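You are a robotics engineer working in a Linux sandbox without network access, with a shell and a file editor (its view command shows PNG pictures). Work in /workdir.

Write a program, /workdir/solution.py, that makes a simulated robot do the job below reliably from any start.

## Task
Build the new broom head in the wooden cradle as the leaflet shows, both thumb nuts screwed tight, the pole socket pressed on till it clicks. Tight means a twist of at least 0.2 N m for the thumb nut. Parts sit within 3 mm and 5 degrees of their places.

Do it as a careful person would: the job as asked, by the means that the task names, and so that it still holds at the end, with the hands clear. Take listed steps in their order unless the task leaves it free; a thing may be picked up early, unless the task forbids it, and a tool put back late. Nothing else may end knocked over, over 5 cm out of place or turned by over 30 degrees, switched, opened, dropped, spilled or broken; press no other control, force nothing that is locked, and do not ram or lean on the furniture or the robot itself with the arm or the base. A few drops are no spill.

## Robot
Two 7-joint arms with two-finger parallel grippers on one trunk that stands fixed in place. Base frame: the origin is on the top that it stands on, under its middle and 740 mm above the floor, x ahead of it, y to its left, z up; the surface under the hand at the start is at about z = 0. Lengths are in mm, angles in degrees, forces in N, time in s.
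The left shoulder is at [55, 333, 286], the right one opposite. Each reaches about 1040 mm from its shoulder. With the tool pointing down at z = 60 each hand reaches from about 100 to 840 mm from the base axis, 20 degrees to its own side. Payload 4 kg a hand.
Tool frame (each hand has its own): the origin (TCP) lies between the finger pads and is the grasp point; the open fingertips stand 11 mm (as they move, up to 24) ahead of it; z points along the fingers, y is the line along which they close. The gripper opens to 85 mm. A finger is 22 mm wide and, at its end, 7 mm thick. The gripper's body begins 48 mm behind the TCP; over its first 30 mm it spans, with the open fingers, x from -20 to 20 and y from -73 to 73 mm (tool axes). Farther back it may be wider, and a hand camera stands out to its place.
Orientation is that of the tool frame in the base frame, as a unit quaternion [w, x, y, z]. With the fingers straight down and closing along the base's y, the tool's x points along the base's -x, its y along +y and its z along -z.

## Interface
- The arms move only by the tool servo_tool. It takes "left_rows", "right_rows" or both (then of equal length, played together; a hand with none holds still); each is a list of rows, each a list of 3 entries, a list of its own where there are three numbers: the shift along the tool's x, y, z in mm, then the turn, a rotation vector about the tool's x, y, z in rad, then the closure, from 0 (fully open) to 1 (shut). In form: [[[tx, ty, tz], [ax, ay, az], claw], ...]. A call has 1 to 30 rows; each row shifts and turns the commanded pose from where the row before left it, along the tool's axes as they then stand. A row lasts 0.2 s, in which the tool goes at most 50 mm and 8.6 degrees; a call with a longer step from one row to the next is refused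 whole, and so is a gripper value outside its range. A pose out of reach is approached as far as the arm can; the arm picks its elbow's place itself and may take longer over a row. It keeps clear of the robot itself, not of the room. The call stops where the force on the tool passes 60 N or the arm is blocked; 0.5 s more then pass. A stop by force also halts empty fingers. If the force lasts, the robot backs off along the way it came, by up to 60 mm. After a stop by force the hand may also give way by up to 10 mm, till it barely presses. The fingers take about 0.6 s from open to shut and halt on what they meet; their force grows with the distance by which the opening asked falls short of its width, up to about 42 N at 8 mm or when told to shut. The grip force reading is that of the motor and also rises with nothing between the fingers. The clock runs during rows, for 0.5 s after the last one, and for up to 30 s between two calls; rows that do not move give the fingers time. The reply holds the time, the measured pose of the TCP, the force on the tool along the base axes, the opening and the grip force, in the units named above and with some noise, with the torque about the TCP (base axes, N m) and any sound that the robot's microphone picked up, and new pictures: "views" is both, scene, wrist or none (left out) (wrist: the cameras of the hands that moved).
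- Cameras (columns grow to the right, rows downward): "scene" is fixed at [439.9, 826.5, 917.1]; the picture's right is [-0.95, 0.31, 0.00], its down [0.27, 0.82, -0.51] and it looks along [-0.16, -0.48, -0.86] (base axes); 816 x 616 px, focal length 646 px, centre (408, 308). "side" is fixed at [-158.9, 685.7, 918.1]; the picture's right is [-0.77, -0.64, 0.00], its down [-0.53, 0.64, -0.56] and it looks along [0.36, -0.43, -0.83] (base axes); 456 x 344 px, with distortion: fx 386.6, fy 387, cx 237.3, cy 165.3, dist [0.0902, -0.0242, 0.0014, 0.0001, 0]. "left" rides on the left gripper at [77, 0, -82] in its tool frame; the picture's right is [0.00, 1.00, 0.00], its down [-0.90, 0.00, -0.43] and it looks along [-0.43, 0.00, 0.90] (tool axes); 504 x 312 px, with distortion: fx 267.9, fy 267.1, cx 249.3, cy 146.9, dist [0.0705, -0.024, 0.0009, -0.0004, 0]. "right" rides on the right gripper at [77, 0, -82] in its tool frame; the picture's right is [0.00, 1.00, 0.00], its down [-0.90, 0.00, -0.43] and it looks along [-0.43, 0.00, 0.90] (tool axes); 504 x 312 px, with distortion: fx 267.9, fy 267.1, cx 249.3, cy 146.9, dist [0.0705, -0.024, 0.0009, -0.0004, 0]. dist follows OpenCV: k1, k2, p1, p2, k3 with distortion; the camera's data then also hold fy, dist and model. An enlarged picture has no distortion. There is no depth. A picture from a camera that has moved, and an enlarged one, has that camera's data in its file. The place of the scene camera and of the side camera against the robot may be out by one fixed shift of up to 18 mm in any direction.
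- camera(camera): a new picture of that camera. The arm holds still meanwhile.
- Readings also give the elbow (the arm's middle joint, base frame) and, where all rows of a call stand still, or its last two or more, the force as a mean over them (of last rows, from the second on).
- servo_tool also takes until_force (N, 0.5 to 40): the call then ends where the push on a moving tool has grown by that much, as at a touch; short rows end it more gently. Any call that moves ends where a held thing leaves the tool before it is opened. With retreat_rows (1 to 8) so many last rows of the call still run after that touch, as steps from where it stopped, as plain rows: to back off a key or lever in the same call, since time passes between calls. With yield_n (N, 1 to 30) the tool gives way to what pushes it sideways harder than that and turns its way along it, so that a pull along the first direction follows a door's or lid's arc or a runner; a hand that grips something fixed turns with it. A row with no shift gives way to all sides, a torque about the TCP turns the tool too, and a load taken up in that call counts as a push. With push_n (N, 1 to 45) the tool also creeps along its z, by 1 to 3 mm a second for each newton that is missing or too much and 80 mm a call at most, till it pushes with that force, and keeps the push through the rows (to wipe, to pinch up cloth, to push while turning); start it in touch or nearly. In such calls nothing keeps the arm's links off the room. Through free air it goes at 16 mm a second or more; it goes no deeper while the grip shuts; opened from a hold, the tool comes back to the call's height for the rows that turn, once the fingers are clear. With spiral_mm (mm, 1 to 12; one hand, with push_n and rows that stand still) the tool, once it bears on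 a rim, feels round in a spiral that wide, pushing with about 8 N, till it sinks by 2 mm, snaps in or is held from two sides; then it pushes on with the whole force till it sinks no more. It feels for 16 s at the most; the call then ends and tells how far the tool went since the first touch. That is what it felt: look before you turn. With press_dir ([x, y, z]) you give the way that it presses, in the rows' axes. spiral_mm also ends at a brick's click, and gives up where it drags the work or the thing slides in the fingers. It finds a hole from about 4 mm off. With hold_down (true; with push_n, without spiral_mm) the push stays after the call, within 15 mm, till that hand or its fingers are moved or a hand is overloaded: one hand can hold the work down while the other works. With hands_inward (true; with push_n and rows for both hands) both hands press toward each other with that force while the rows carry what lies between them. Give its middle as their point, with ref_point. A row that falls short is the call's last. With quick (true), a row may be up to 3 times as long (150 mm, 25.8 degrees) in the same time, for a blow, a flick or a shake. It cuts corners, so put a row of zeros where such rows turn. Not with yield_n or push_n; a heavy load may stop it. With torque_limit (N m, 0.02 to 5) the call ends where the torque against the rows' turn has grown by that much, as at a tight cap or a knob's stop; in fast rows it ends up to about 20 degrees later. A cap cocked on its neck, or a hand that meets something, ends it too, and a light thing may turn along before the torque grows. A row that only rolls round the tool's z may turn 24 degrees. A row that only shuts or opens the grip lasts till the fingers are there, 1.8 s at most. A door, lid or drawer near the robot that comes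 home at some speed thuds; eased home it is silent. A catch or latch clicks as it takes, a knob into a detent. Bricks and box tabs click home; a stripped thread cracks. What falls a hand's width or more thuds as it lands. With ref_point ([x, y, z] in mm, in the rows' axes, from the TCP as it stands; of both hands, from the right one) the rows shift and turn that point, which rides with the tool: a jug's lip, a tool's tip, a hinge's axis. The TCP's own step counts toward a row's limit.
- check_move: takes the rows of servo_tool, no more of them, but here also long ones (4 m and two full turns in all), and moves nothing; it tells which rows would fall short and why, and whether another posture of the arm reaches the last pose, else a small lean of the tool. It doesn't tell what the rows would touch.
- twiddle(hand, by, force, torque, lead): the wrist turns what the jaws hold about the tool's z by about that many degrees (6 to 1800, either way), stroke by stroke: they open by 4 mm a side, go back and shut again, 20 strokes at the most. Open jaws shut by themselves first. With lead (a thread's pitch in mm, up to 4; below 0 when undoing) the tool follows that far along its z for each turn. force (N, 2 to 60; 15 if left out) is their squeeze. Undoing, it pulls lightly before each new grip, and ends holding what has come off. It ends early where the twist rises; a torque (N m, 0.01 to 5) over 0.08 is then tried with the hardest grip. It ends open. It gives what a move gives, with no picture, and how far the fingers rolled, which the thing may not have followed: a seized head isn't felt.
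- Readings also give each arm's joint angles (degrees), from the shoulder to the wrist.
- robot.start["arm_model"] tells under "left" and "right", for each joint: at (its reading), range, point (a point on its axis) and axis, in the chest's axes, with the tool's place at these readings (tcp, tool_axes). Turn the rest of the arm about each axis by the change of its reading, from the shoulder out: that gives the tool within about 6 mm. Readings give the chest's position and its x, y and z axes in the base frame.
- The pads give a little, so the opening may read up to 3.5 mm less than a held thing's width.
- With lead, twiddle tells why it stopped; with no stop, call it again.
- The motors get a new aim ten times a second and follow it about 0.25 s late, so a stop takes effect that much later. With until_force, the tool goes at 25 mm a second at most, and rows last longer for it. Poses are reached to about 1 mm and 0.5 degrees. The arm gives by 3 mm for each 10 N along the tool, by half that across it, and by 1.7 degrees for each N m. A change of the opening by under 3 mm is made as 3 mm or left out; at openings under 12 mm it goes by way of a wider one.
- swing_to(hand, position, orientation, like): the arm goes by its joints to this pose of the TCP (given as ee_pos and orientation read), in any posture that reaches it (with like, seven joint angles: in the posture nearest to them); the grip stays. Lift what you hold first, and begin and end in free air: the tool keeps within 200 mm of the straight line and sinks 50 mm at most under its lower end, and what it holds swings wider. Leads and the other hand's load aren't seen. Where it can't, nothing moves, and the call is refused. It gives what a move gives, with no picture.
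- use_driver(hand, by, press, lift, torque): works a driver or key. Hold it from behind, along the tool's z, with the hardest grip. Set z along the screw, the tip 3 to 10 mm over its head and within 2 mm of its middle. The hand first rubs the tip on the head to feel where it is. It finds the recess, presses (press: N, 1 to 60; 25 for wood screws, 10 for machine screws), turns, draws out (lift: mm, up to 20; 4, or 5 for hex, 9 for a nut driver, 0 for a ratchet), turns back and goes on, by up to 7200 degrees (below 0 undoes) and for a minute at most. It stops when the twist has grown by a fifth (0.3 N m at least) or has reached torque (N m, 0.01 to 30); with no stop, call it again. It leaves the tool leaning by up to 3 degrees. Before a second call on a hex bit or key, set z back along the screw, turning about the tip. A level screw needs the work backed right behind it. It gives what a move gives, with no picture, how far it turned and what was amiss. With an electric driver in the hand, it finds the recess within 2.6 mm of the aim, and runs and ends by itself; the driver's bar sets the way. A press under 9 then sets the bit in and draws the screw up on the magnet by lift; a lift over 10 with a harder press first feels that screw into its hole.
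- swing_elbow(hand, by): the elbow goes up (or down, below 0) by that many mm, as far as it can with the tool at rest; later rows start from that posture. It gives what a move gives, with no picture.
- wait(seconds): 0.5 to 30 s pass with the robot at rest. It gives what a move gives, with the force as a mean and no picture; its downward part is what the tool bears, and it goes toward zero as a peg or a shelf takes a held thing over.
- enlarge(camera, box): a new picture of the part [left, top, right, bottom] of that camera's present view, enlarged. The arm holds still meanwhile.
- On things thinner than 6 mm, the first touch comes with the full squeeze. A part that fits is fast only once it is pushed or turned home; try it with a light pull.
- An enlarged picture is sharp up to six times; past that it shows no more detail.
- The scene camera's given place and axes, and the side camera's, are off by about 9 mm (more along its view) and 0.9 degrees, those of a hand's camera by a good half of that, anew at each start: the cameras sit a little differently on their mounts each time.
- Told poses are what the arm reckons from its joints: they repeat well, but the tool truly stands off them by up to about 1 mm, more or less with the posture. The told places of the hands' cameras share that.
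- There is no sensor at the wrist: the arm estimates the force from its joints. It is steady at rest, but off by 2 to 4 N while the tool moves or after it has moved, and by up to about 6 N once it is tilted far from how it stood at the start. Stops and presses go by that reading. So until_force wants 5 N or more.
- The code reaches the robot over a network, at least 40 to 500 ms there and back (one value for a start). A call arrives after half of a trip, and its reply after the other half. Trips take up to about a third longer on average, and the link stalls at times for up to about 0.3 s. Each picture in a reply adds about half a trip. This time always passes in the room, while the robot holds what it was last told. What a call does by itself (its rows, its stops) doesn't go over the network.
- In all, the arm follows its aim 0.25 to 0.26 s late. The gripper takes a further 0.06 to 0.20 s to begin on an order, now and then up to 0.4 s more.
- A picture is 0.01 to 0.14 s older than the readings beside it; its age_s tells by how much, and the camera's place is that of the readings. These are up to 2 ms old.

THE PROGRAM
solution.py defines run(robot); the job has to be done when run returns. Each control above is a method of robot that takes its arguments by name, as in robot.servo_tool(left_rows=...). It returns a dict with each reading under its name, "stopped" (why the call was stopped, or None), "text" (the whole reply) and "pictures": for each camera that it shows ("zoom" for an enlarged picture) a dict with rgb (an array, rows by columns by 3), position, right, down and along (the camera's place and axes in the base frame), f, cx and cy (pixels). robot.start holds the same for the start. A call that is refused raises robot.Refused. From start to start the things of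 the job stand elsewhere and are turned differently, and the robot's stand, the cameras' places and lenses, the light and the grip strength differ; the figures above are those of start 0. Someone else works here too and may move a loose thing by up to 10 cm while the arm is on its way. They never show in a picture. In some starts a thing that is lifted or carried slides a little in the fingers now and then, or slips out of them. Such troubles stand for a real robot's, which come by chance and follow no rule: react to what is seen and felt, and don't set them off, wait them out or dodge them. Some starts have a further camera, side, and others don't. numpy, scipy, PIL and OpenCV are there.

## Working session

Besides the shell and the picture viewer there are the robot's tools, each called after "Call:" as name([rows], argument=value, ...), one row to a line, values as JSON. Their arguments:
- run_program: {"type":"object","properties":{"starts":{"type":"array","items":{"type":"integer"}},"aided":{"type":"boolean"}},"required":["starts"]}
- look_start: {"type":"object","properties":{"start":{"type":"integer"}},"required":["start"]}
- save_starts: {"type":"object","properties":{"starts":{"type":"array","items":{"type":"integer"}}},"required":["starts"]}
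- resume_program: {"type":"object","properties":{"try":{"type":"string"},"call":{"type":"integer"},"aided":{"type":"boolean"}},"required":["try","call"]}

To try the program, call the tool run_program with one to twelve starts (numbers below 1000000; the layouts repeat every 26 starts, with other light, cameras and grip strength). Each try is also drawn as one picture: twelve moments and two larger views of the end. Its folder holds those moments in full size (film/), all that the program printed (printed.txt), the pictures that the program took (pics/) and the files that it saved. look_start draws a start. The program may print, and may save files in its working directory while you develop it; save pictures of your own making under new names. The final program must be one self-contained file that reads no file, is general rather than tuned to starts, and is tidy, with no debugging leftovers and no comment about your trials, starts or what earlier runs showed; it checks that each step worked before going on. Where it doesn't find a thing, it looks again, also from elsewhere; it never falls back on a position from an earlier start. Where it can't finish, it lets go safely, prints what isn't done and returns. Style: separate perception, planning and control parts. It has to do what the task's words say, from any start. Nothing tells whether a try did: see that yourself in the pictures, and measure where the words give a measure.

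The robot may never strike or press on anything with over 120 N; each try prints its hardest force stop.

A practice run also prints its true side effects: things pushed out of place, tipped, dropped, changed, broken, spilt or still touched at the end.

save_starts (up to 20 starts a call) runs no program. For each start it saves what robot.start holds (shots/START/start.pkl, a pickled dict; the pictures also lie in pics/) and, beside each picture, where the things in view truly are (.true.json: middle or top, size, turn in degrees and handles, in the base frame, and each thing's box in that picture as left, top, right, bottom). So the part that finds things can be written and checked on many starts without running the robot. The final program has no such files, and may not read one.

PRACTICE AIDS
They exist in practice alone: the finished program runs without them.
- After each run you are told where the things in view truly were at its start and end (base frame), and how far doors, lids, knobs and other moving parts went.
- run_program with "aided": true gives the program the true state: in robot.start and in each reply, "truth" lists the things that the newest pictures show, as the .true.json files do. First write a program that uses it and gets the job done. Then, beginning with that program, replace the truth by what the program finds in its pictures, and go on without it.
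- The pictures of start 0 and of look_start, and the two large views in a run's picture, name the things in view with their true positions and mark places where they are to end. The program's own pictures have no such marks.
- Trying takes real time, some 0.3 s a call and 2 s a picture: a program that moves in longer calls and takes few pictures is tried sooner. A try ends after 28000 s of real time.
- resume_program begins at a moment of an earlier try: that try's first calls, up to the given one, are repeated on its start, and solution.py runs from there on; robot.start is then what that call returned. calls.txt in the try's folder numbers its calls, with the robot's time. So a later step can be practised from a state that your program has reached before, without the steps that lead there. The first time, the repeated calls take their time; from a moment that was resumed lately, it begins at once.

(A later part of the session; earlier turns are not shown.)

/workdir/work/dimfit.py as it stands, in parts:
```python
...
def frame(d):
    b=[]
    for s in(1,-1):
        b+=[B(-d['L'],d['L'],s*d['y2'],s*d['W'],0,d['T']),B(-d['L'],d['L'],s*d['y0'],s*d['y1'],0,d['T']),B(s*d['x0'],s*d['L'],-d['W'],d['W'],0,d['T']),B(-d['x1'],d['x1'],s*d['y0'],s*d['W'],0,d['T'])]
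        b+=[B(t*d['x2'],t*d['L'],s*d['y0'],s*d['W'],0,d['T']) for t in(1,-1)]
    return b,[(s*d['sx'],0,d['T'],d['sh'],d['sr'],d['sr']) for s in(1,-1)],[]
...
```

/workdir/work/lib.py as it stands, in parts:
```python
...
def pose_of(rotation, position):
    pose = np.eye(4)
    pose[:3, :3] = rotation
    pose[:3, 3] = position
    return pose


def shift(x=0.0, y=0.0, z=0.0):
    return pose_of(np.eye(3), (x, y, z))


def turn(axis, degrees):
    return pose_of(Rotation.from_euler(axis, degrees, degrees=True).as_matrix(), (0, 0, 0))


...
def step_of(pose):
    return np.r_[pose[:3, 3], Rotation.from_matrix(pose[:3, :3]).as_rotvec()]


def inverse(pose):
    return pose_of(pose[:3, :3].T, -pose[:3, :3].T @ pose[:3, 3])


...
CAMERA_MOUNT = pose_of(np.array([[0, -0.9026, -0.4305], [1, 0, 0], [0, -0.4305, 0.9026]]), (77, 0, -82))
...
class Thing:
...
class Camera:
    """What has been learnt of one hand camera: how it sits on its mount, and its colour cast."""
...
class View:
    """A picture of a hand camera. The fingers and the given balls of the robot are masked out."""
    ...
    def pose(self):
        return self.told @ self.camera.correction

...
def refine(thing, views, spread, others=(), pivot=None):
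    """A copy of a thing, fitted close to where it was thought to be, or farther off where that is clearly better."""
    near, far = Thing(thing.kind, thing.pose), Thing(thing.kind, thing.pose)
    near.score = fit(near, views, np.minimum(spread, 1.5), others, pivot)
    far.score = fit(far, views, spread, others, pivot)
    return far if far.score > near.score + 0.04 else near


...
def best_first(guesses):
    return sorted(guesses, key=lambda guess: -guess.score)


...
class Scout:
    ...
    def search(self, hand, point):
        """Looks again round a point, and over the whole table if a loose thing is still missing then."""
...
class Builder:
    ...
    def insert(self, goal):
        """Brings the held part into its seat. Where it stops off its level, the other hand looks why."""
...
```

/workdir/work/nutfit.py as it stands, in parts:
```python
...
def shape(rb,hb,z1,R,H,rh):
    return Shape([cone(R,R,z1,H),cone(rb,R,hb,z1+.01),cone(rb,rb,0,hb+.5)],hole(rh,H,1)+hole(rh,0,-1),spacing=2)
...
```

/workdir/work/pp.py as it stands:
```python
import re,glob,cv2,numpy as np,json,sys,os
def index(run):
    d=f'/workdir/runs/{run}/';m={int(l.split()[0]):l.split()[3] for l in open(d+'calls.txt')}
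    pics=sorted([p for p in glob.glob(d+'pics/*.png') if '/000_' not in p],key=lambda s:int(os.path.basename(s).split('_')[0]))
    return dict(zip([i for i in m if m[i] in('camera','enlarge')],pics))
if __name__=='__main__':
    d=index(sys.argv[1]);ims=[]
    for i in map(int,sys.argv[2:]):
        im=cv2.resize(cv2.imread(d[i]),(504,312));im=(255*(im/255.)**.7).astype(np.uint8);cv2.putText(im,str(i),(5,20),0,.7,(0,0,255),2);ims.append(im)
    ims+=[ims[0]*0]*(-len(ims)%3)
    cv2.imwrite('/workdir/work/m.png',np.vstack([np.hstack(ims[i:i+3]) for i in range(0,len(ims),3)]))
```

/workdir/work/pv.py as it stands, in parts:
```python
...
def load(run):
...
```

```bash
cd /workdir && cat > work/sp.py <<'E'
import re,glob,collections
rows=collections.defaultdict(list); n=collections.Counter()
for f in sorted(glob.glob('runs/*/notes.txt')):
    run=f.split('/')[1]
    if int(run[:3])<28: continue
    kind=None;seq=[]
    for l in open(f):
        m=re.match(r'\[(\d+)\] (\w+) ?(.*)',l)
        if not m: continue
        c,w,r=m.groups()
        if w=='inspect': kind=r.split()[0]
        if w=='pick': seq=[]
        if w=='touch_down' and 'err' in r: seq.append('%.1f'%float(re.search(r'err \[(.*?)\]',r).group(1).split()[2]))
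        if w=='feel_round': seq.append('S')
        if w=='watch': seq.append('W'+('' if 'True' in r else '!')+'('+(re.search(r'moved \[(.*?)\]',r).group(1).replace('  ',' ').strip() if 'moved' in r else '')+')')
        if w=='let_go': seq.append('LETGO')
        if w=='bring':
            n[kind]+=1
            if len(seq)>1: rows[kind].append(run+' '+' '.join(seq)+(' ok' if 'True' in r else ' '+r[:40]))
            seq=[]
for k,v in rows.items():
    print('==',k,n[k],len(v))
    if k in('nut','socket'): continue
    for x in v: print('  ',x[:230])
E
python3 work/sp.py
```

```text
== block 418 205
   028_start112 12.7 S 0.3 ok
   028_start112 12.4 S 0.5 ok
   028_start112 11.2 S 0.6 ok
   028_start112 11.9 S 0.0 ok
   028_start133 79.0 S 76.8 S 76.8 W(-14.2  0.9 -14.2  0.5 10.6 -1.2) 12.5 S 0.5 ok
   028_start133 8.0 S 7.7 W(-1.3 1. -7.5 0.1 0.1 0.8) ok
   028_start133 12.2 S 0.8 ok
   028_start160 12.3 S 0.1 ok
   028_start160 12.5 S 0.1 ok
   028_start160 12.4 S 0.2 ok
   028_start43 12.3 S 0.5 ok
   028_start43 12.3 S 0.4 ok
   028_start43 12.3 S 0.4 ok
   028_start43 11.7 S 0.2 ok
   028_start97 12.1 S 0.2 ok
   029_start261 12.0 S 0.5 ok
   029_start261 12.2 S 0.1 ok
   029_start262 12.3 S 0.3 ok
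   029_start266 12.5 S 0.5 ok
   029_start270 12.7 S 0.6 ok
   029_start270 12.3 S 0.1 ok
   029_start271 12.3 S 0.4 ok
   029_start271 12.5 S 0.7 ok
   030_start260 4.6 S 4.5 W(1.7 1.2 -4.4 -0.1 0.2 -0.4) ok
   030_start260 3.3 S 3.2 W(-1.4 2.6 -3.2 0.9 0.6 0.4) ok
   030_start260 15.3 S 4.5 S 4.2 W(-1.3 0.7 -3.9 1.  0.3 -0.1) ok
   030_start265 12.2 S 0.5 ok
   030_start265 12.2 S 0.4 ok
   030_start265 W(-1.5 0.6 1.3 0.2 0. -0.3) 0.9 ok
   030_start267 12.1 S 0.4 ok
   030_start267 W(0.5 0.8 1.2 0.6 -0. -0.1) 1.2 ok
   030_start272 12.6 S 0.6 ok
   030_start272 12.5 S 0.4 ok
   030_start272 5.6 S 5.5 W(1.2 -0.6 -5.6 -0.3 -0.5 0.3) ok
   035_start275 7.3 S 6.9 W(0.5 -0. -7.1 -0.3 -1.2 0.2) ok
   035_start275 12.4 S 0.6 ok
   035_start275 12.4 S 0.7 ok
   035_start275 W(-0.3 -0.2 0.8 0.8 0.3 0.) 1.3 ok
   035_start276 12.6 S 0.5 ok
   035_start276 W(-0.2 -0.7 2.3 -0.6 -0.2 -0.7) 1.4 ok
   035_start276 12.4 S 0.4 ok
   035_start277 12.4 S 0.7 ok
   035_start277 12.2 S 0.2 ok
   035_start278 W(-1. -0.1 3.  0.  0.6 -0.7) 13.5 S 1.6 ok
   035_start279 12.6 S 0.6 ok
   035_start279 12.7 S 0.5 ok
   035_start279 11.0 S -0.7 ok
   035_start289 12.2 S 0.5 ok
   035_start289 6.6 S 5.7 W(-0.1 0.3 -5.7 -0.8 -0.1 0.4) ok
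   035_start289 11.9 S 0.2 ok
   036_start286 12.1 S 0.6 ok
   036_start286 12.7 S 0.7 ok
   036_start286 12.1 S 0.2 ok
   036_start288 12.4 S 0.4 ok
   036_start288 12.7 S 0.9 ok
   036_start288 12.7 S 0.6 ok
   036_start290 12.0 S -0.1 ok
   036_start290 12.0 S 0.2 ok
   036_start290 11.9 S 0.1 ok
   036_start290 W(-1.6 0.3 -0.8 -1. -0.3 0.3) 12.6 S 0.1 ok
   036_start296 12.3 S 0.6 ok
   036_start296 W(1.9 -0. -0.4 -0.6 -0.9 -0.5) 12.5 S 0.0 ok
   038_start534 12.3 S 0.5 ok
   038_start561 12.3 S 0.7 ok
   038_start561 12.5 S 0.6 ok
   038_start561 12.9 S 0.7 ok
   038_start590 13.1 S 1.1 ok
   038_start590 12.4 S 0.7 ok
   038_start598 12.3 S 0.3 ok
   038_start598 12.0 S 0.1 ok
   038_start598 12.4 S 0.1 ok
   038_start598 66.4 S 0.4 ok
   038_start626 6.5 S 6.6 W(-0.5 -0.8 -6.4 1.1 -0.2 0.3) ok
   038_start626 8.1 S 7.1 W(-1. -0.4 -6.7 -0. -0.3 -0.5) ok
   038_start626 12.1 S 0.3 ok
   038_start626 12.7 S 0.5 ok
   038_start654 6.5 S 6.7 W(-3.9 -1.3 -8.1 0.2 0.3 -0.9) ok
   038_start654 12.4 S 0.4 ok
   038_start654 70.1 S 4.6 S 4.3 W(5.9 -1.6 -4.  0.6 -2.5 -0.6) ok
   039_start788 12.8 S 0.7 ok
   039_start788 12.2 S 0.3 ok
   039_start788 12.4 S 0.4 ok
   039_start817 12.2 S 0.7 ok
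   039_start817 15.8 S 3.6 S 3.4 W(-0.5 0.6 -3.3 -0.9 0.6 -0.2) ok
   039_start845 12.4 S 0.6 ok
   039_start845 12.6 S 0.7 ok
   039_start845 12.0 S -0.0 ok
   039_start874 12.2 S 0.4 ok
   039_start874 12.6 S 0.6 ok
   039_start874 12.2 S 0.4 ok
   039_start901 12.7 S 0.5 ok
   039_start901 12.5 S 0.4 ok
   039_start901 12.5 S 0.3 ok
   039_start929 12.7 S 0.7 ok
   039_start929 11.5 S 0.0 ok
   040_start2601 12.4 S 0.3 ok
   040_start2601 4.1 S 3.9 W(-2.1 1.5 -1.6 -0.9 0.3 0.1) ok
   040_start2601 12.3 S -0.3 ok
   040_start2629 70.5 S 69.3 W(-6.6 0.7 -5.4 -0.3 3.6 0.3) 0.5 ok
   040_start2629 12.7 S 0.6 ok
   040_start2657 12.8 S 0.5 ok
   040_start2711 5.4 S 5.1 W(4.  2.8 -5.9 1.2 -1. -0.2) ok
   040_start2711 12.6 S 0.5 ok
   040_start2711 73.6 S 68.2 S 65.1 S 63.7 W!(0. 0. 0. 0. 0. 0.) 78.5 S 64.7 S 64.5 W!(0. 0. 0. 0. 0. 0.) 66.0 S 65.1 W!(0. 0. 0. 0. 0. 0.) TROUBLE the block did not go into its pl
   040_start2711 17.5 S 5.4 S 5.1 W(-6.3 -0.3 -7.7 -1.  0.1 -0.7) ok
   040_start2739 12.5 S 0.3 ok
   041_start5200 12.4 S 0.6 ok
   041_start5228 12.3 S 0.2 ok
   041_start5256 12.5 S 0.2 ok
   041_start5256 12.6 S 0.6 ok
   041_start5286 12.6 S 0.9 ok
   041_start5286 12.7 S 0.9 ok
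   041_start5314 12.4 S 0.4 ok
   041_start5314 12.3 S 0.4 ok
   041_start5342 12.7 S 0.4 ok
   042_start7801 12.7 S 0.2 ok
   042_start7801 W(-0.7 2.6 0.4 2.2 0.1 0.3) 1.1 ok
   042_start7831 9.3 S 7.3 W(-1.  0.7 -8.3 1.4 0.2 0.1) ok
   042_start7891 3.1 S 2.8 W(1.8 2.7 -2.8 0.2 0.3 0.9) ok
   042_start7891 12.6 S 0.5 ok
   042_start7891 W(-0.4 1.4 0.9 1.4 -0.3 -0.8) 14.0 S 1.9 ok
   042_start7919 12.5 S 0.8 ok
   042_start7919 12.8 S 0.5 ok
   042_start7919 W(1.4 0.3 0.4 0.1 0.4 -0.3) 13.4 S 1.3 ok
   042_start7948 12.1 S 0.1 ok
   042_start7948 W(-1.1 3.1 1.4 1.2 0.6 -0.3) 2.3 ok
   042_start7948 15.8 S 3.6 S 3.2 W(1.3 1.7 -2.2 -0.2 0.3 -0.4) ok
   044_start10403 12.3 S 0.7 ok
   044_start10403 6.2 S 5.9 W(2.3 3.2 -6.9 -0.  0.3 0.8) ok
   044_start10403 W(-1.1 1.  1.9 0.6 0.4 -0.) 13.3 S 2.1 ok
   044_start10432 11.9 S 0.6 ok
   044_start10459 12.3 S 0.2 ok
   044_start10459 12.5 S 0.4 ok
   044_start10459 W(-1.1 -2.7 1.9 -1.6 -0.7 0.1) 12.8 S 0.7 ok
   044_start10489 12.1 S 0.1 ok
   044_start10489 W(-1.7 1.4 -0.5 -0.9 0.6 -0.6) 67.1 S 12.7 S 1.2 ok
   044_start10520 5.8 S 5.3 W(-1.6 -2.2 -5.2 -0.1 -0.4 0.6) ok
   044_start10520 12.8 S 0.7 ok
   044_start10547 73.0 S 70.5 S 69.5 W(8.6 -0.3 -6.4 -0.3 -5.9 -0.4) 66.3 S 11.4 S -0.0 ok
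   044_start10547 12.3 S 0.6 ok
   045_start10520 W(0.4 1.8 0.2 0.9 0.9 -0.2) 12.3 S 0.4 ok
   046_start13000 W(-0.8 0.3 1.2 0.  0.8 0.2) 1.4 ok
   046_start13028 12.2 S 0.5 ok
   046_start13028 W(0.5 1.4 0.7 0.4 -0.7 0.) 14.1 S 1.9 ok
   046_start13056 12.1 S 0.5 ok
   046_start13056 W(-1.7 -6.3 -1.3 -5.1 0.6 0.1) W(0.4 4.9 2.3 3.7 -0.5 0.) 11.5 S 0.6 ok
   046_start13086 7.3 S 6.5 W!(0. 0. 0. 0. 0. 0.) 17.5 S 6.2 S 5.9 W(0.9 2.6 -6.2 0.8 -0.5 0.8) ok
   046_start13086 16.8 S 5.0 S 5.0 W(1.4 -0.5 -4.8 0.4 -0.4 -0.1) ok
   046_start13086 W(2.8 -2.3 0.6 -1.5 -0.3 -0.7) W(0.3 2.3 1.  0.6 -0.5 0.9) 11.8 S -0.4 ok
   046_start13114 5.1 S 4.8 W(-0.9 0.2 -4.7 0.3 0.2 -0.5) ok
   046_start13114 12.5 S 0.4 ok
   046_start13114 12.6 S 0.6 ok
   046_start13142 3.6 S 3.3 W(-0.7 4.1 -3.  1.4 -0.3 0.2) ok
   046_start13142 3.5 S 2.9 W(0.5 -0.5 -2.6 -0.5 0.  0.5) ok
   046_start13142 W(-0.1 -2.3 0.9 -2.2 -0.3 -0.) 1.3 ok
   047_start15614 12.5 S 0.6 ok
   047_start15643 12.1 S 0.5 ok
   047_start15643 12.4 S 0.5 ok
   047_start2711 12.6 S 0.8 ok
   047_start2711 19.8 S 7.6 S 7.2 W(0.3 -2.7 -2.2 -0.6 -0.6 -1.6) 71.2 S 4.9 S 4.6 W(-2.6 3.4 -1.2 1.4 1.1 1.6) 3.2 S 3.0 W(-0.5 1.9 0.5 0.2 0.6 0.2) TROUBLE the block did not go into its pl
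   047_start5342 12.4 S 0.5 ok
   047_start5342 12.4 S 0.3 ok
   047_start5342 3.6 S 3.6 W(-1.7 -2.9 -3.5 -0.5 0.4 -0.6) ok
   047_start845 3.4 S 3.3 W(-2.  1.1 -3.1 0.9 -0.2 0.4) ok
   047_start845 14.9 S 4.3 S 4.0 W(-1.9 0.3 -3.5 0.2 1.6 -0.2) ok
   047_start845 12.6 S 0.4 ok
   047_start874 12.7 S 0.4 ok
   048_start26001 14.9 S 3.1 S 2.6 W(-0.8 0.3 -2.5 -0.2 0.6 -0.5) ok
   048_start26029 12.8 S 0.5 ok
   048_start26058 5.5 S 5.0 W(1.6 1. -3.6 0.8 -0.9 -0.2) ok
   048_start26058 5.1 S 5.1 W(-0.1 -2. -6.2 -0.8 0.5 -1.5) ok
   048_start26058 12.0 S 0.5 ok
   048_start26087 12.6 S 0.8 ok
   048_start26087 12.4 S 0.3 ok
   048_start26087 12.5 S 0.9 ok
   048_start26119 12.4 S -0.1 ok
   048_start26149 12.4 S 0.0 ok
   048_start26149 12.5 S 0.7 ok
   049_start26149 12.5 S 0.7 ok
   049_start26149 66.4 S 1.2 ok
   049_start26149 12.5 S 0.6 ok
   049_start28038 21.5 S 9.7 S 8.9 W(-2.1 1.6 -9.3 1.  1.4 0.5) ok
   049_start28038 3.5 S 3.2 W(-0.6 1. -1.  0.7 0.2 0.4) ok
   049_start28069 12.6 S 0.6 ok
   049_start28069 20.4 S 9.0 S 9.3 W(-1.1 -0.2 -11.6  0.1  1.8 -1.3) ok
   049_start28069 12.1 S 0.5 ok
   049_start5256 12.3 S 0.3 ok
   049_start929 12.3 S 0.4 ok
   049_start929 11.7 S -0.1 ok
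   058_start22 12.4 S 0.6 ok
   058_start22 12.5 S 0.6 ok
   058_start23 15.0 S 3.2 S 3.0 W(1.2 0.6 -3.2 0.8 -0.3 0.2) ok
   058_start23 12.2 S 0.2 ok
   058_start23 16.3 S 5.3 S 5.2 W(-2. -6. -3.2 -1.6 0.9 0.) ok
   058_start25 12.6 S 0.5 ok
   058_start25 11.8 S 0.2 ok
   058_start25 22.4 S 10.3 S 9.6 W(3.2 1.6 -6.6 0.3 -1.7 0.4) 67.7 S 63.7 S 60.6 S 59.7 W(-27.8 -1.5  3.5 -0.8 18.9  0.5) 12.7 S 0.2 ok
   058_start25 12.2 S 0.7 ok
   058_start46 4.8 S 4.8 W(-0.1 0.5 -5.1 0.9 -0.8 -0.2) ok
   058_start46 12.2 S 0.4 ok
   058_start46 23.5 S 12.2 S 12.0 W(3.6  3.5 -13.3  0.6  0.1  0.) ok
   058_start46 4.6 S 3.7 W(-0.6 -2.3 -3.8 -0.7 0.2 0.6) ok
   058_start49 12.6 S 0.8 ok
   058_start49 11.8 S -0.4 ok
   058_start50 13.0 S 0.7 ok
== cover 123 45
   028_start133 36.4 S -0.9 ok
   028_start97 36.7 S 26.2 S 2.7 S -1.1 ok
   029_start261 2.8 S -1.4 ok
   029_start266 36.6 S -0.3 ok
   029_start270 37.2 S 0.1 ok
   029_start271 36.7 S -0.8 ok
   035_start277 36.5 S -0.1 ok
   035_start278 22.0 S 21.8 W(-2.9 -0.7 -0.5 0.2 0.1 -0.8) 21.2 S 21.1 W(-2.8 0.2 0.1 0.1 0. -0.) 21.1 S 21.0 W(-2.1 -0.4 0.1 -0.1 0.2 0.5) TROUBLE the cover did not go into its pl
   035_start289 W(-3. -4.2 -0.1 1.1 0.2 -3.3) 0.7 ok
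   036_start287 7.3 S 6.4 W(-2.6 2.7 -6.4 0.5 0.2 -0.1) ok
   036_start296 36.6 S -0.4 ok
   038_start598 37.4 S -0.2 ok
   038_start654 36.4 S -0.5 ok
   039_start788 5.9 S 4.9 W(0.4 -1.3 -2.6 -0.3 1.3 1.1) 38.7 S 1.6 ok
   039_start817 9.7 S 8.3 W(0.6 -0.4 -7.2 0.2 0.4 0.) ok
   039_start845 3.0 S 2.5 ok
   039_start874 3.0 S -0.5 ok
   039_start929 36.8 S -0.5 ok
   040_start2601 35.8 S -0.0 ok
   040_start2711 36.9 S -0.1 ok
   041_start5228 36.9 S -0.1 ok
   041_start5286 3.6 S -0.5 ok
   042_start7801 W(0. 0.1 0.6 1.1 0.1 0.2) 1.8 ok
   042_start7831 W(0.3 0.7 0.5 2.5 -0.  0.3) 36.8 S 1.4 ok
   042_start7891 W(0.6 0.2 0.7 -0.1 -0.1 -0.4) 1.6 ok
   042_start7919 33.5 S -0.4 ok
   042_start7948 42.8 S 5.9 S 4.5 W(0.5 0.6 -3.6 0.2 0.2 -0.2) ok
   044_start10403 4.1 S -0.1 ok
   044_start10432 W(-3.2 1.1 2.7 0.2 -1. -0.) 1.3 ok
   044_start10459 W(1.7 -0.5 3.  0.6 0.2 0.4) 36.6 S -0.2 ok
   044_start10489 3.4 S -1.0 ok
   044_start10547 W(-2.3 1.8 1.3 0.4 -0.2 0.2) 40.6 S 3.3 S 2.5 ok
   046_start13028 W(0.7 -1.2 -0.9 0.7 -0. -0.2) 0.9 ok
   046_start13056 36.9 S -0.2 ok
   046_start13114 2.9 S 1.4 ok
   046_start13142 37.1 S -0.1 ok
   047_start5342 41.0 S 32.8 S 6.8 S 5.2 W(-2.1 -0.3 -3.7 -0.4 2.4 0.3) ok
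   047_start845 41.4 S 7.6 S 5.6 W(5.2 -1.5 -5.  0.6 -3.5 -0.1) ok
   048_start26149 37.3 S 0.4 ok
   049_start28038 36.8 S -0.2 ok
   049_start929 36.6 S -0.3 ok
   058_start22 5.6 S 4.6 W(-0.4 1.2 -4.2 0.4 0.6 -0.3) ok
   058_start23 37.4 S 0.3 ok
   058_start25 3.5 S -1.3 ok
   058_start46 37.1 S 0.0 ok
== frame 150 24
   028_start43 5.3 S -0.6 ok
   029_start271 6.3 S -1.5 ok
   030_start265 W(-1.3 -0.6 0.2 0.3 0. -0.) 4.9 S 0.2 ok
   030_start267 4.6 S -0.7 ok
   035_start277 W(3.2 -0.4 -0.1 0.2 -0.2 0.) 1.0 ok
   035_start289 W(-1.4 0.5 0.2 -0.8 0.4 -0.7) 0.5 ok
   036_start288 W(3.7 -3.  0.6 1.2 -0.4 0.1) 1.3 ok
   038_start590 4.3 S -0.4 ok
   038_start626 4.2 S -0.6 ok
   038_start654 4.3 S -0.6 ok
   039_start788 3.7 S -1.5 ok
   039_start817 4.7 S 2.6 S -0.2 ok
   040_start2739 5.8 S -1.1 ok
   042_start7801 W(1.9 -0.3 0.6 -0.1 -0.2 -0.1) 1.3 ok
   044_start10520 5.6 S 1.0 ok
   046_start13056 9.8 S 1.2 ok
   046_start13114 6.4 S -0.3 ok
   047_start5342 3.7 S 0.9 ok
   047_start874 4.9 S -0.4 ok
   048_start26001 2.8 S 1.4 ok
   048_start26029 3.9 S -0.7 ok
   048_start26087 3.3 S -2.1 ok
   058_start25 4.0 S -0.9 ok
   058_start50 4.0 S -1.7 ok
== nut 273 40
== strip 175 39
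   030_start260 W(0.2 0.4 -0.1 0.3 0.2 0.1) W(0.  0.6 0.6 -0.3 -0.2 -0.2) 3.2 S 2.9 W(-2. -2. -2.8 -0.7 0.1 -0.6) ok
   030_start272 72.4 S 6.4 S 5.5 W(3.9 0.4 -5.1 0.2 -0.  1.3) ok
   034_start269 W(0.3 1.  0.3 0.7 -0.2 0.2) W(-1.2 0.4 0.1 -0.3 0.3 -0.1) 0.4 ok
   035_start276 W(-1.7 -1.5 0.2 -2.4 -0.3 1.6) W(0.5 -0.2 -3.2 -0.5 0.3 -0.1) 0.6 ok
   035_start277 W(2.9 1.6 -2.5 0.7 0.3 0.6) W(-3.  0.9 1.6 -0.1 0.1 0.1) 61.6 S -0.6 ok
   035_start278 W(-0.4 1.5 1.2 0. -0.3 0.2) W(0.4 2.4 -0.7 1.  0.4 0.3) 0.2 ok
   035_start279 W(0.3 -0.8 -0.1 -1.4 -0.3 -0.) W(0.5 -0.1 1.4 -0.5 -0.5 0.2) 0.5 ok
   035_start289 4.0 S 4.2 W(0.4 -2.1 -3.6 0.5 -0.6 0.) ok
   036_start286 W(-2.3 -1.4 -1.4 -0.6 0.6 0.4) W(2.7 0.8 1.6 -1.3 -0.6 -0.) 1.7 ok
   036_start287 W(-0.6 1. -0.6 0.1 0.1 0.1) W(-0.2 -0.3 -0.3 0.3 -0.1 0.1) 0.4 ok
   036_start288 6.8 S 5.8 W(0. -0.3 -2.4 0.5 -0.2 0.1) 3.7 S 2.7 W(1.2 1.8 -0.6 0.3 0.6 -1.8) ok
   036_start290 W(-0.9 2.1 2.  0.9 0.  1.) W(1.8 -1.  1. -0.6 -0.4 -0.3) 0.7 ok
   036_start292 W(0.2 -1.1 -1. -0.3 0.1 -0.1) W(-0.1 -0.5 2.2 -0.2 -0.3 0.) 1.1 ok
   036_start296 W(0.6 -0.3 2.3 0.3 -0.6 0.5) W(-3.6 -0.6 -0.5 -0.8 1.1 -0.2) 1.7 ok
   039_start788 W(0.2 0. -0.8 0.7 -0.3 0.1) W(0.7 1.5 1.5 -0.1 0.2 0.1) 1.0 ok
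   039_start845 4.8 S 4.0 W(-1.1 -1.4 -3.8 -0.6 0.3 -0.7) ok
   039_start874 66.4 S 0.3 ok
   039_start901 66.0 S 0.4 ok
   041_start5256 66.6 S 0.5 ok
   042_start7948 W(1.2 0.7 -2.9 0.3 -0.3 0.3) W(-1.5 -0.4 2.9 0.4 -0.2 -0.) 0.8 ok
   043_start7861 W(-1.1 1.6 0.2 0.4 0.2 0.) W(-1.5 -1.1 1.2 0.4 -0.4 -0.3) 0.9 ok
   044_start10459 W(2.8 -0.5 -0.6 0.9 -0.4 0.6) W(-1.9 -0.7 0.4 0.1 0.2 0.) 0.0 ok
   044_start10489 W(0.1 -0.6 -1.8 -1. -0.6 0.7) W(1.3 -0.6 1.9 0.8 0.2 -0.1) 2.6 S 2.2 ok
   046_start13000 W(0.2 0.5 -0.4 0.9 0.1 0.2) W(0.  0.5 1.5 -0.  0.1 -0.2) 0.7 ok
   046_start13028 W(-1.9 1.2 0.3 0.5 0.5 0.2) W(1.8 0.3 0.5 -0.7 -0.2 -0.3) 1.7 ok
   046_start13056 W(1.1 -0.7 -0.4 -0.6 0.4 0.4) -1.3 ok
   046_start13114 W(1.4 1.  0.1 0.2 0.1 -0.) W(0.2 0.8 0.9 0.4 -0. -0.) 0.3 ok
   047_start15614 66.4 S 45.4 S 0.5 ok
   047_start15643 66.4 S 0.2 ok
   047_start2711 5.2 S 3.3 W(-2.3 -2.1 -3.3 -0.5 0. -0.2) ok
   047_start845 66.4 S 0.5 ok
   047_start874 66.7 S 0.6 ok
   048_start26001 6.9 S 6.0 W(2.  1.5 -5.3 0.9 0.5 1.1) ok
   048_start26058 3.0 S 2.1 ok
   049_start28069 4.5 S 4.1 W(-1.4 -2.5 -3.8 -0.5 -0.5 0.3) ok
   049_start5256 66.4 S 0.5 ok
   058_start22 66.5 S -0.5 ok
   058_start23 66.1 S -0.5 ok
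   060_start30571 5.4 S 4.7 W(-1.7 0.8 -4.4 1.2 0.1 0.1) ok
```

```bash
cd /workdir && sed -n 130,288p src/25_fallen.py
```

```text
        return scores

    def climb(self, guesses):
        """The guesses that a random search ends at, from the given ones and from turns of them; the best first."""
        radius = np.linalg.norm(self.points, axis=1).max()
        middles = np.resize([guess.middle for guess in guesses], (200, 3))
        spins = Rotation.random(len(middles), random_state=self.random).as_matrix()
        spins[:2 * len(guesses)] = 2 * [guess.pose[:3, :3] for guess in guesses]
        for share, count in ((1, 200), (0.5, 80), (0.2, 40)):
            self.blur, self.images = share * (2 + radius / 12), []
            for view in self.views:
                colours = np.dstack([view.colour(colour) for colour, _, _ in paints(self.kind)])
                pixels = 0.8 * self.blur * view.focal[0] / np.linalg.norm(view.eye - middles[0])
                self.images.append(np.dstack([view.mask(), cv2.GaussianBlur(colours, (0, 0), pixels)]))
            spins, middles = wander(self.rate, spins[:count], middles[:count], 1.5 * self.blur, radius, self.random)
        ends = [Thing(self.kind, pose_of(*pair) @ shift(*-self.shape.middle)) for pair in zip(spins, middles)]
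        return [end for index, end in enumerate(ends) if not any(alike(end, other) for other in ends[:index])]


def wander(rate, spins, middles, step, radius, random):
    """Improves poses of a body with this radius by random steps of some mm, and returns them, the best first."""
    scores = rate(spins, middles)
    for _ in range(70):
        size = step * random.uniform(0.2, 1, (len(spins), 1))
        tried = Rotation.from_rotvec(size / radius * random.normal(size=middles.shape)).as_matrix() @ spins
        moved = middles + 0.6 * size * random.normal(size=middles.shape)
        rated = rate(tried, moved)
        better = rated > scores
        spins[better], middles[better], scores[better] = tried[better], moved[better], rated[better]
    order = np.argsort(-scores)
    return spins[order], middles[order]


def spread_out(places, scores, radius, most):
    """Indices by falling score, with no more than a number of them from any one spot."""
    kept, spots = [], {}
    for index in np.argsort(-scores):
        spot = tuple(places[index, :2] // (2 * radius))
        spots[spot] = spots.get(spot, 0) + 1
        if spots[spot] <= most:
            kept.append(index)
    return kept


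def alike(first, second):
    """Whether two poses of a part are much the same, as far as its symmetry lets one tell."""
    axes = np.abs((first.pose[:3, 0] * second.pose[:3, 0]).sum()), first.pose[:3, 2] @ second.pose[:3, 2]
    return (np.linalg.norm(first.middle - second.middle) < 7 and axes[1] > 0.975
            and (first.kind in ROUND or axes[0] > 0.975))


def is_known(guess, known):
    """Whether a guess takes up much the same room as a known part of its kind."""
    core = carry(guess.pose, guess.shape.balls()[:, :3])
    return any((other.shape.distance(carry(inverse(other.pose), core)) < 0).mean() > 0.4
               for other in known if other.kind == guess.kind)


def loosely(kind, reach):
    """The spread for fitting a part whose points may be off by some mm in any way."""
    size = SHAPES[kind].high - SHAPES[kind].low
    return [reach] * 3 + [np.degrees(2 * reach / np.linalg.norm(size))] * 3


def colour_share(thing, views, known):
    """The share of the visible edge points of a thing that lie by its main colour, where it has that colour."""
    colour, low, high = paints(thing.kind)[0]
    hits = []
    for view in views:
        edges = Edges(view, thing, known, 0)
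        heights = carry(inverse(thing.pose), edges.points)[:, 2]
        pixels = edges.pixels[(low < heights) & (heights < high)]
        if len(pixels):
            patch = np.ones((2 * int(1 + 1.5 * edges.scale) + 1,) * 2)
            hits += list(view.sample(cv2.dilate(view.colour(colour), patch), pixels))
    return sum(hits) / (len(hits) + 5)


def appraise(guess, views, known, spread, pivot=None):
    """Fits a guess within a spread, and scores it by its edges, its colour and how it rests."""
    fit(guess, views, spread, known, pivot)
    guess.score = fit(guess, views, np.minimum(spread, loosely(guess.kind, 1.5)), known, pivot, inner=True)
    guess.score = guess.score * ramp(colour_share(guess, views, known), 0.1, 0.3) - 0.04 * misfit(guess, known)
    if is_known(guess, known):
        guess.score = 0.0
    return guess


def find_in_place(kind, views, known, poses):
    """Guesses of a part in those of the given poses that the views bear out; the best first."""
    guesses = [appraise(Thing(kind, pose), views, known, loosely(kind, 4)) for pose in poses]
    return best_first(guess for guess in guesses if guess.score > 0.4)


def find_anyhow(kind, views, bounds, known):
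    """Guesses of where and how a part lies within the bounds; the best first."""
    if not views:
        return []
    seeker, guesses = Seeker(Space(views, bounds, known), kind), []
    for pose in seeker.climb():
        guess = Thing(kind, pose)
        guess.score = seeker.rate(pose[None, :3, :3], guess.middle[None])[0]
        near = [other for other in guesses if np.linalg.norm(other.middle - guess.middle) < 40]
        if guess.score > 0.02 and len(near) < 32 / seeker.spots and not any(alike(guess, each) for each in near):
            guesses.append(guess)
    del guesses[24:]
    for guess in guesses:
        guess.score = np.sqrt(guess.score) * fit(guess, views, loosely(kind, 4), known)
        guess.score *= ramp(colour_share(guess, views, known), -0.1, 0.3)
    return best_first(guess for guess in guesses if not is_known(guess, known))


def resting_like(thing):
    """The thing in each way that it could rest on the table, where it is and in line with it."""
    length = np.cross(UPWARD, thing.pose[:3, 2]) if thing.kind in ROUND else thing.pose[:3, 0]
    heading = np.degrees(np.arctan2(length[1], length[0]))
    return [Thing(thing.kind, rest_pose(thing.kind, *thing.middle[:2], heading + extra, roll))
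            for roll in ROLLS[thing.kind] if roll or thing.kind not in IN_HOLDER
            for extra in ((0, 180) if roll % 180 else (0,))]


def turned_like(thing):
    """The thing in the turns that its outline hardly tells apart: any for a nut, else upside down."""
    kind, middle = thing.kind, shift(*thing.shape.middle)
    if kind == "nut":
        return [Thing(kind, shift(*thing.middle) @ turn("z", heading) @ turn("x", roll) @ inverse(middle))
                for roll in range(0, 181, 30) for heading in range(0, 360, 30 if roll % 180 else 360)]
    return [Thing(kind, thing.pose @ middle @ turn("x", 180) @ inverse(middle))]


def best_first(guesses):
    return sorted(guesses, key=lambda guess: -guess.score)


def pin_down(guesses, views, known):
    """The pose best borne out among some guesses of one part: as they are, traced, turned or at rest."""
    kind = guesses[0].kind
    guesses = Tracer(views, kind).climb(guesses)[:5] + guesses[:4]
    turned = [turned for guess in guesses[:1 if kind == "nut" else 3] for turned in turned_like(guess)]
    rivals = best_first(appraise(guess, views, known, loosely(kind, 4)) for guess in guesses + turned)
    rivals = best_first(appraise(guess, views, known, loosely(kind, 4)) for guess in rivals[:4])
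    for rest in [rest for guess in guesses[:1] + rivals[:2] for rest in resting_like(guess)]:
        rivals.append(appraise(rest, views, known, [8, 8, 0.3, 0, 0, loosely(kind, 6)[5]]))
        rest.score += 0.03
    return max(rivals, key=lambda rival: rival.score
               * sum(len(Edges(view, rival, known, 0).points) for view in views) ** (0 if kind in ROUND else 0.5))


def misfit(thing, known):
    """How far a thing would reach into the table or a solid part, or hang in the air, beyond what a fit may be off."""
    points = carry(thing.pose, thing.shape.points)
    gaps = [(other.kind, other.shape.distance(carry(inverse(other.pose), points)).min()) for other in known]
    gaps.append(("table", points[:, 2].min()))
    slotted = (thing.kind + " holder", SEATS[thing.kind][0], "cover" if thing.kind == "socket" else None)
    sunk = -min(gap for kind, gap in gaps if kind not in slotted)
    aloft = min(gap for kind, gap in gaps if kind != "leaflet")
    return max(0.0, sunk - 1.5, aloft - (8 if thing.kind in ROUND else 3))
```

```bash
cd /workdir && sed -n 1,100p src/20_perception.py && cat runs/059_start30571/pics/165_zoom.json | head -c 900; echo; cat work/rp.py | head -40; grep -h "examine frame\|examine cover" runs/05[78]*/notes.txt runs/049*/notes.txt | awk '{print $3,$7}' | sort | tr '\n' ';'
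```

```text
# ======================================================================================
# Perception
# ======================================================================================

TABLE_CHROMA = np.array([-0.095, -0.17])
# Each kind of thing is sought by its colour against a background, at one height, on a grid of some width.
LOOKS = {"leaflet": ("paper", "table", 3, 8), "carton": ("green", "table", 118, 6), "cradle": ("wood", "table", 7, 5),
         "frame": ("grey", "table", 11, 3), "strip": ("orange", "wood", 74, 3), "block": ("green", "wood", 74, 3),
         "cover": ("blue", "table", 25, 4), "nut": ("grey", "table", 13, 3), "socket": ("grey", "table", 15, 3)}


def ramp(values, zero, one):
    return np.clip((values - zero) / (one - zero), 0, 1)


class Camera:
    """What has been learnt of one hand camera: how it sits on its mount, and its colour cast."""

    def __init__(self):
        self.correction = np.eye(4)
        self.table_pixels = np.zeros((0, 2))
        self.gains = np.ones(3, np.float32)

    def learn_cast(self, rgb):
        """Takes the cast from the pale green of the table top in a picture from high up."""
        light = np.log(cv2.blur(rgb.astype(np.float32), (5, 5))[::6, ::6].reshape(-1, 3) + 3)
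        chroma = light[:, [0, 2]] - light[:, [1]]
        red, blue = (chroma - TABLE_CHROMA).T
        table = (light[:, 1] > 4) & (red + blue > -0.25) & (red + blue < 0.12) & (np.abs(red - blue) < 0.33)
        self.table_pixels = np.r_[self.table_pixels, chroma[table]]
        if len(self.table_pixels):
            red, blue = np.exp(TABLE_CHROMA - np.median(self.table_pixels, axis=0))
            self.gains = np.array([red, 1, blue], np.float32)


class View:
    """A picture of a hand camera. The fingers and the given balls of the robot are masked out."""

    def __init__(self, picture, camera, tool, width, robot=()):
        self.camera = camera
        axes = Rotation.from_matrix(np.c_[picture["right"], picture["down"], picture["along"]])
        self.told = pose_of(axes.as_matrix(), picture["position"])
        self.tool = tool
        self.focal = np.array([picture["f"], picture.get("fy", picture["f"])])
        self.centre = np.array([picture["cx"], picture["cy"]])
        self.lens = picture.get("dist", np.zeros(5))
        raw = picture["rgb"].astype(np.float32)
        self.image = cv2.GaussianBlur(raw, (0, 0), 0.7)
        self.grain = float(np.abs(raw - self.image).mean(-1)[::2, ::2].mean())
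        self.size = np.array(raw.shape[1::-1])
        self.fingers = [carry(tool, solid.corners) for solid in finger_solids(width)]
        self.robot = robot
        self._colours = self._coloured_for = self._mask = self._masked_for = None

    @property
    def pose(self):
        return self.told @ self.camera.correction

    @property
    def eye(self):
        return self.pose[:3, 3]

    def project(self, points):
        local = carry(inverse(self.pose), points)
        flat = np.clip(local[..., :2] / np.maximum(local[..., 2:], 5), -3, 3)
        x, y = flat[..., 0], flat[..., 1]
        k1, k2, p1, p2, _ = self.lens
        square = np.minimum(x * x + y * y, 1.6)
        scale = 1 + k1 * square + k2 * square ** 2
        bent = np.stack([x * scale + 2 * p1 * x * y + p2 * (square + 2 * x * x),
                         y * scale + 2 * p2 * x * y + p1 * (square + 2 * y * y)], -1)
        return np.where(local[..., 2:] > 5, bent * self.focal + self.centre, -9999.0)

    def sample(self, image, pixels, method=cv2.INTER_LINEAR):
        grid = (pixels - 0.5).astype(np.float32).reshape(len(pixels), -1, 2)
        return cv2.remap(image, grid, None, method).reshape(pixels.shape[:-1] + image.shape[2:])

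    def _blank(self, mask, bodies):
        for body in bodies:
            pixels = self.project(body)
            pixels = pixels[pixels[:, 0] > -9999]
            if len(pixels) > 2:
                cv2.fillConvexPoly(mask, cv2.convexHull(pixels.round().astype(np.int32)), 0)
        return mask

    def mask(self, screens=()):
        """One where the table is in free view, zero behind the robot and the screening things."""
        if self._masked_for is not self.camera.correction:
            self._masked_for = self.camera.correction
            around = unit(list(itertools.product((-1, 0, 1), repeat=3)))
            self._mask = self._blank(np.pad(np.ones(self.size[::-1] - 10, np.float32), 5),
                                     self.fingers + [ball[:3] + ball[3] * around for ball in self.robot])
        return self._blank(self._mask.copy(), [thing.corners for thing in screens])

    def colour(self, name):
        """How much each pixel is of the named colour, from zero to one."""
        if self._coloured_for is not self.camera.gains:
            self._coloured_for = self.camera.gains
            light = np.log(cv2.GaussianBlur(self.image, (0, 0), 0.7) * self.camera.gains + 4)
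            red, blue = light[..., 0] - light[..., 1], light[..., 2] - light[..., 1]
{"position": [502.3, -17.7, 279.3], "right": [-0.3238, -0.6934, 0.6437], "down": [-0.6115, 0.6725, 0.4168], "along": [-0.7219, -0.2586, -0.6418], "f": 373.9, "cx": 271.7, "cy": 160.3, "age_s": 0.037}
"""replay a log against lib.py, printing memory and cpu: rp.py RUN [last]"""
import sys, pickle, resource, time
sys.path.insert(0, '/workdir/work')
import lib
L, S = pickle.load(open(f'/workdir/runs/{sys.argv[1]}/log.pkl', 'rb')); last = int(sys.argv[2]) if len(sys.argv) > 2 else len(L)
base = rss(); print('base', base)
class R:
    start = L[0][2]; i = 0; peak = 0; t = time.process_time()
    class Refused(Exception): pass
    def __getattr__(s, n):
        def f(**k):
            s.i += 1
            p = resource.getrusage(resource.RUSAGE_SELF).ru_maxrss // 1024; t = time.process_time()
            if p > s.peak + 25 or t - s.t > 5: print(s.i, n, 'peak', p, 'now', rss(), 'cpu %.1f' % (t - s.t), flush=True); s.peak = p
            s.t = t
            if s.i >= last or L[s.i][0] != n: print('end', s.i, n, 'peak', p, 'cpu', t); raise SystemExit
            return L[s.i][2]
        return f
lib.run(R())
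cover 0.66;cover 0.66;cover 0.68;cover 0.68;cover 0.68;cover 0.70;cover 0.70;cover 0.70;cover 0.71;cover 0.72;cover 0.72;cover 0.72;cover 0.73;cover 0.73;cover 0.74;cover 0.74;cover 0.74;cover 0.74;cover 0.74;cover 0.75;cover 0.75;cover 0.75;cover 0.75;cover 0.76;cover 0.76;cover 0.76;cover 0.77;cover 0.77;cover 0.78;cover 0.79;cover 0.79;cover 0.86;frame 0.78;frame 0.83;frame 0.83;frame 0.84;frame 0.85;frame 0.86;frame 0.86;frame 0.87;frame 0.87;frame 0.87;frame 0.88;frame 0.89;frame 0.89;frame 0.90;frame 0.90;
```

```bash
cd /workdir && cat > work/fr.py <<'E'
import sys,pickle,json,time,itertools
sys.path.insert(0,'/workdir/work')
from lib import *
from pp import index
np.set_printoptions(precision=1,suppress=True)
L,S=pickle.load(open('runs/060_start30571/log.pkl','rb')); st=S[66]
things=[Thing(k,p) for k,p,s in st['things']]; frame=next(t for t in things if t.kind=='frame'); others=[t for t in things if t is not frame]
d=index('059_start30571')
def V(i,hand):
    cam=Camera(); cam.correction=st['cams'][hand][0]
    p=json.load(open(d[i][:-3]+'json')); p['rgb']=cv2.imread(d[i])[...,::-1]
    w=json.load(open(d[i-1][:-3]+'json'))
    tool=pose_of(np.c_[w['right'],w['down'],w['along']],w['position'])@inverse(CAMERA_MOUNT)
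    return View(p,cam,tool,85)
def sh(t): return f'{t.score:.2f} {step_of(inverse(frame.pose)@t.pose)*[1,1,1,57.3,57.3,57.3]}'
if __name__=='__main__':
  for pair,hand in (((137,140),'left'),((101,104),'right'),((118,121),'right')):
    views=[V(i,hand) for i in pair]; piv=frame.pose@shift(*frame.shape.middle); sp=[4,4,14,7,3,2]
    t=time.time(); print(pair,sh(refine(frame,views,sp,others,piv)),time.time()-t)
    t=time.time()
    gs=[]
    for x,y,a in itertools.product((0,),range(-27,28,9),range(-12,13,4)):
        g=Thing('frame',frame.pose@shift(x,y,8)@turn('z',a)); gs.append(refine(g,views,[10,5,6,5,2,2],others,g.pose@shift(*g.shape.middle)))
    for g in best_first(gs)[:4]: print('   ',sh(g))
    print(time.time()-t)
E
python3 work/fr.py
```

```text
(137, 140) 0.54 [  1.4  -2.9 -11.9  -9.   -0.   -0.1] 0.7582449913024902
    0.85 [ -0.  -22.6   7.6 -13.5  -0.1  -0.3]
    0.85 [ -0.  -22.6   7.6 -13.5  -0.1  -0.3]
    0.83 [ -0.1 -22.6   7.6 -13.5  -0.1  -0.3]
    0.58 [  0.6 -19.1   4.2 -12.7  -0.1  -0.3]
25.833375453948975
(101, 104) 0.42 [-0.  -6.4 -5.1 -8.5  0.1 -0.2] 0.6471865177154541
    0.60 [ -0.7 -14.8   6.  -10.8  -0.   -0.4]
    0.54 [ -0.8 -15.3   6.6 -11.   -0.5  -0.8]
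    0.48 [  1.1 -13.7   4.5 -10.7  -1.6  -1.7]
    0.44 [ -1.6 -15.6   9.8  -7.4  -0.2  -0.4]
22.555910348892212
(118, 121) 0.40 [ -1.9  -7.8 -13.5  -9.5   3.4   2.4] 0.45929813385009766
    0.59 [ -0.7 -22.6   6.9 -13.3  -0.1  -0.4]
    0.45 [  0.1 -22.2   9.   -0.7  -0.4  -0.4]
    0.40 [ -0.8  -9.1   3.5 -10.2   0.3   0. ]
    0.40 [  0.5 -10.7   5.3 -11.3  -1.6  -1.7]
21.515010833740234
```

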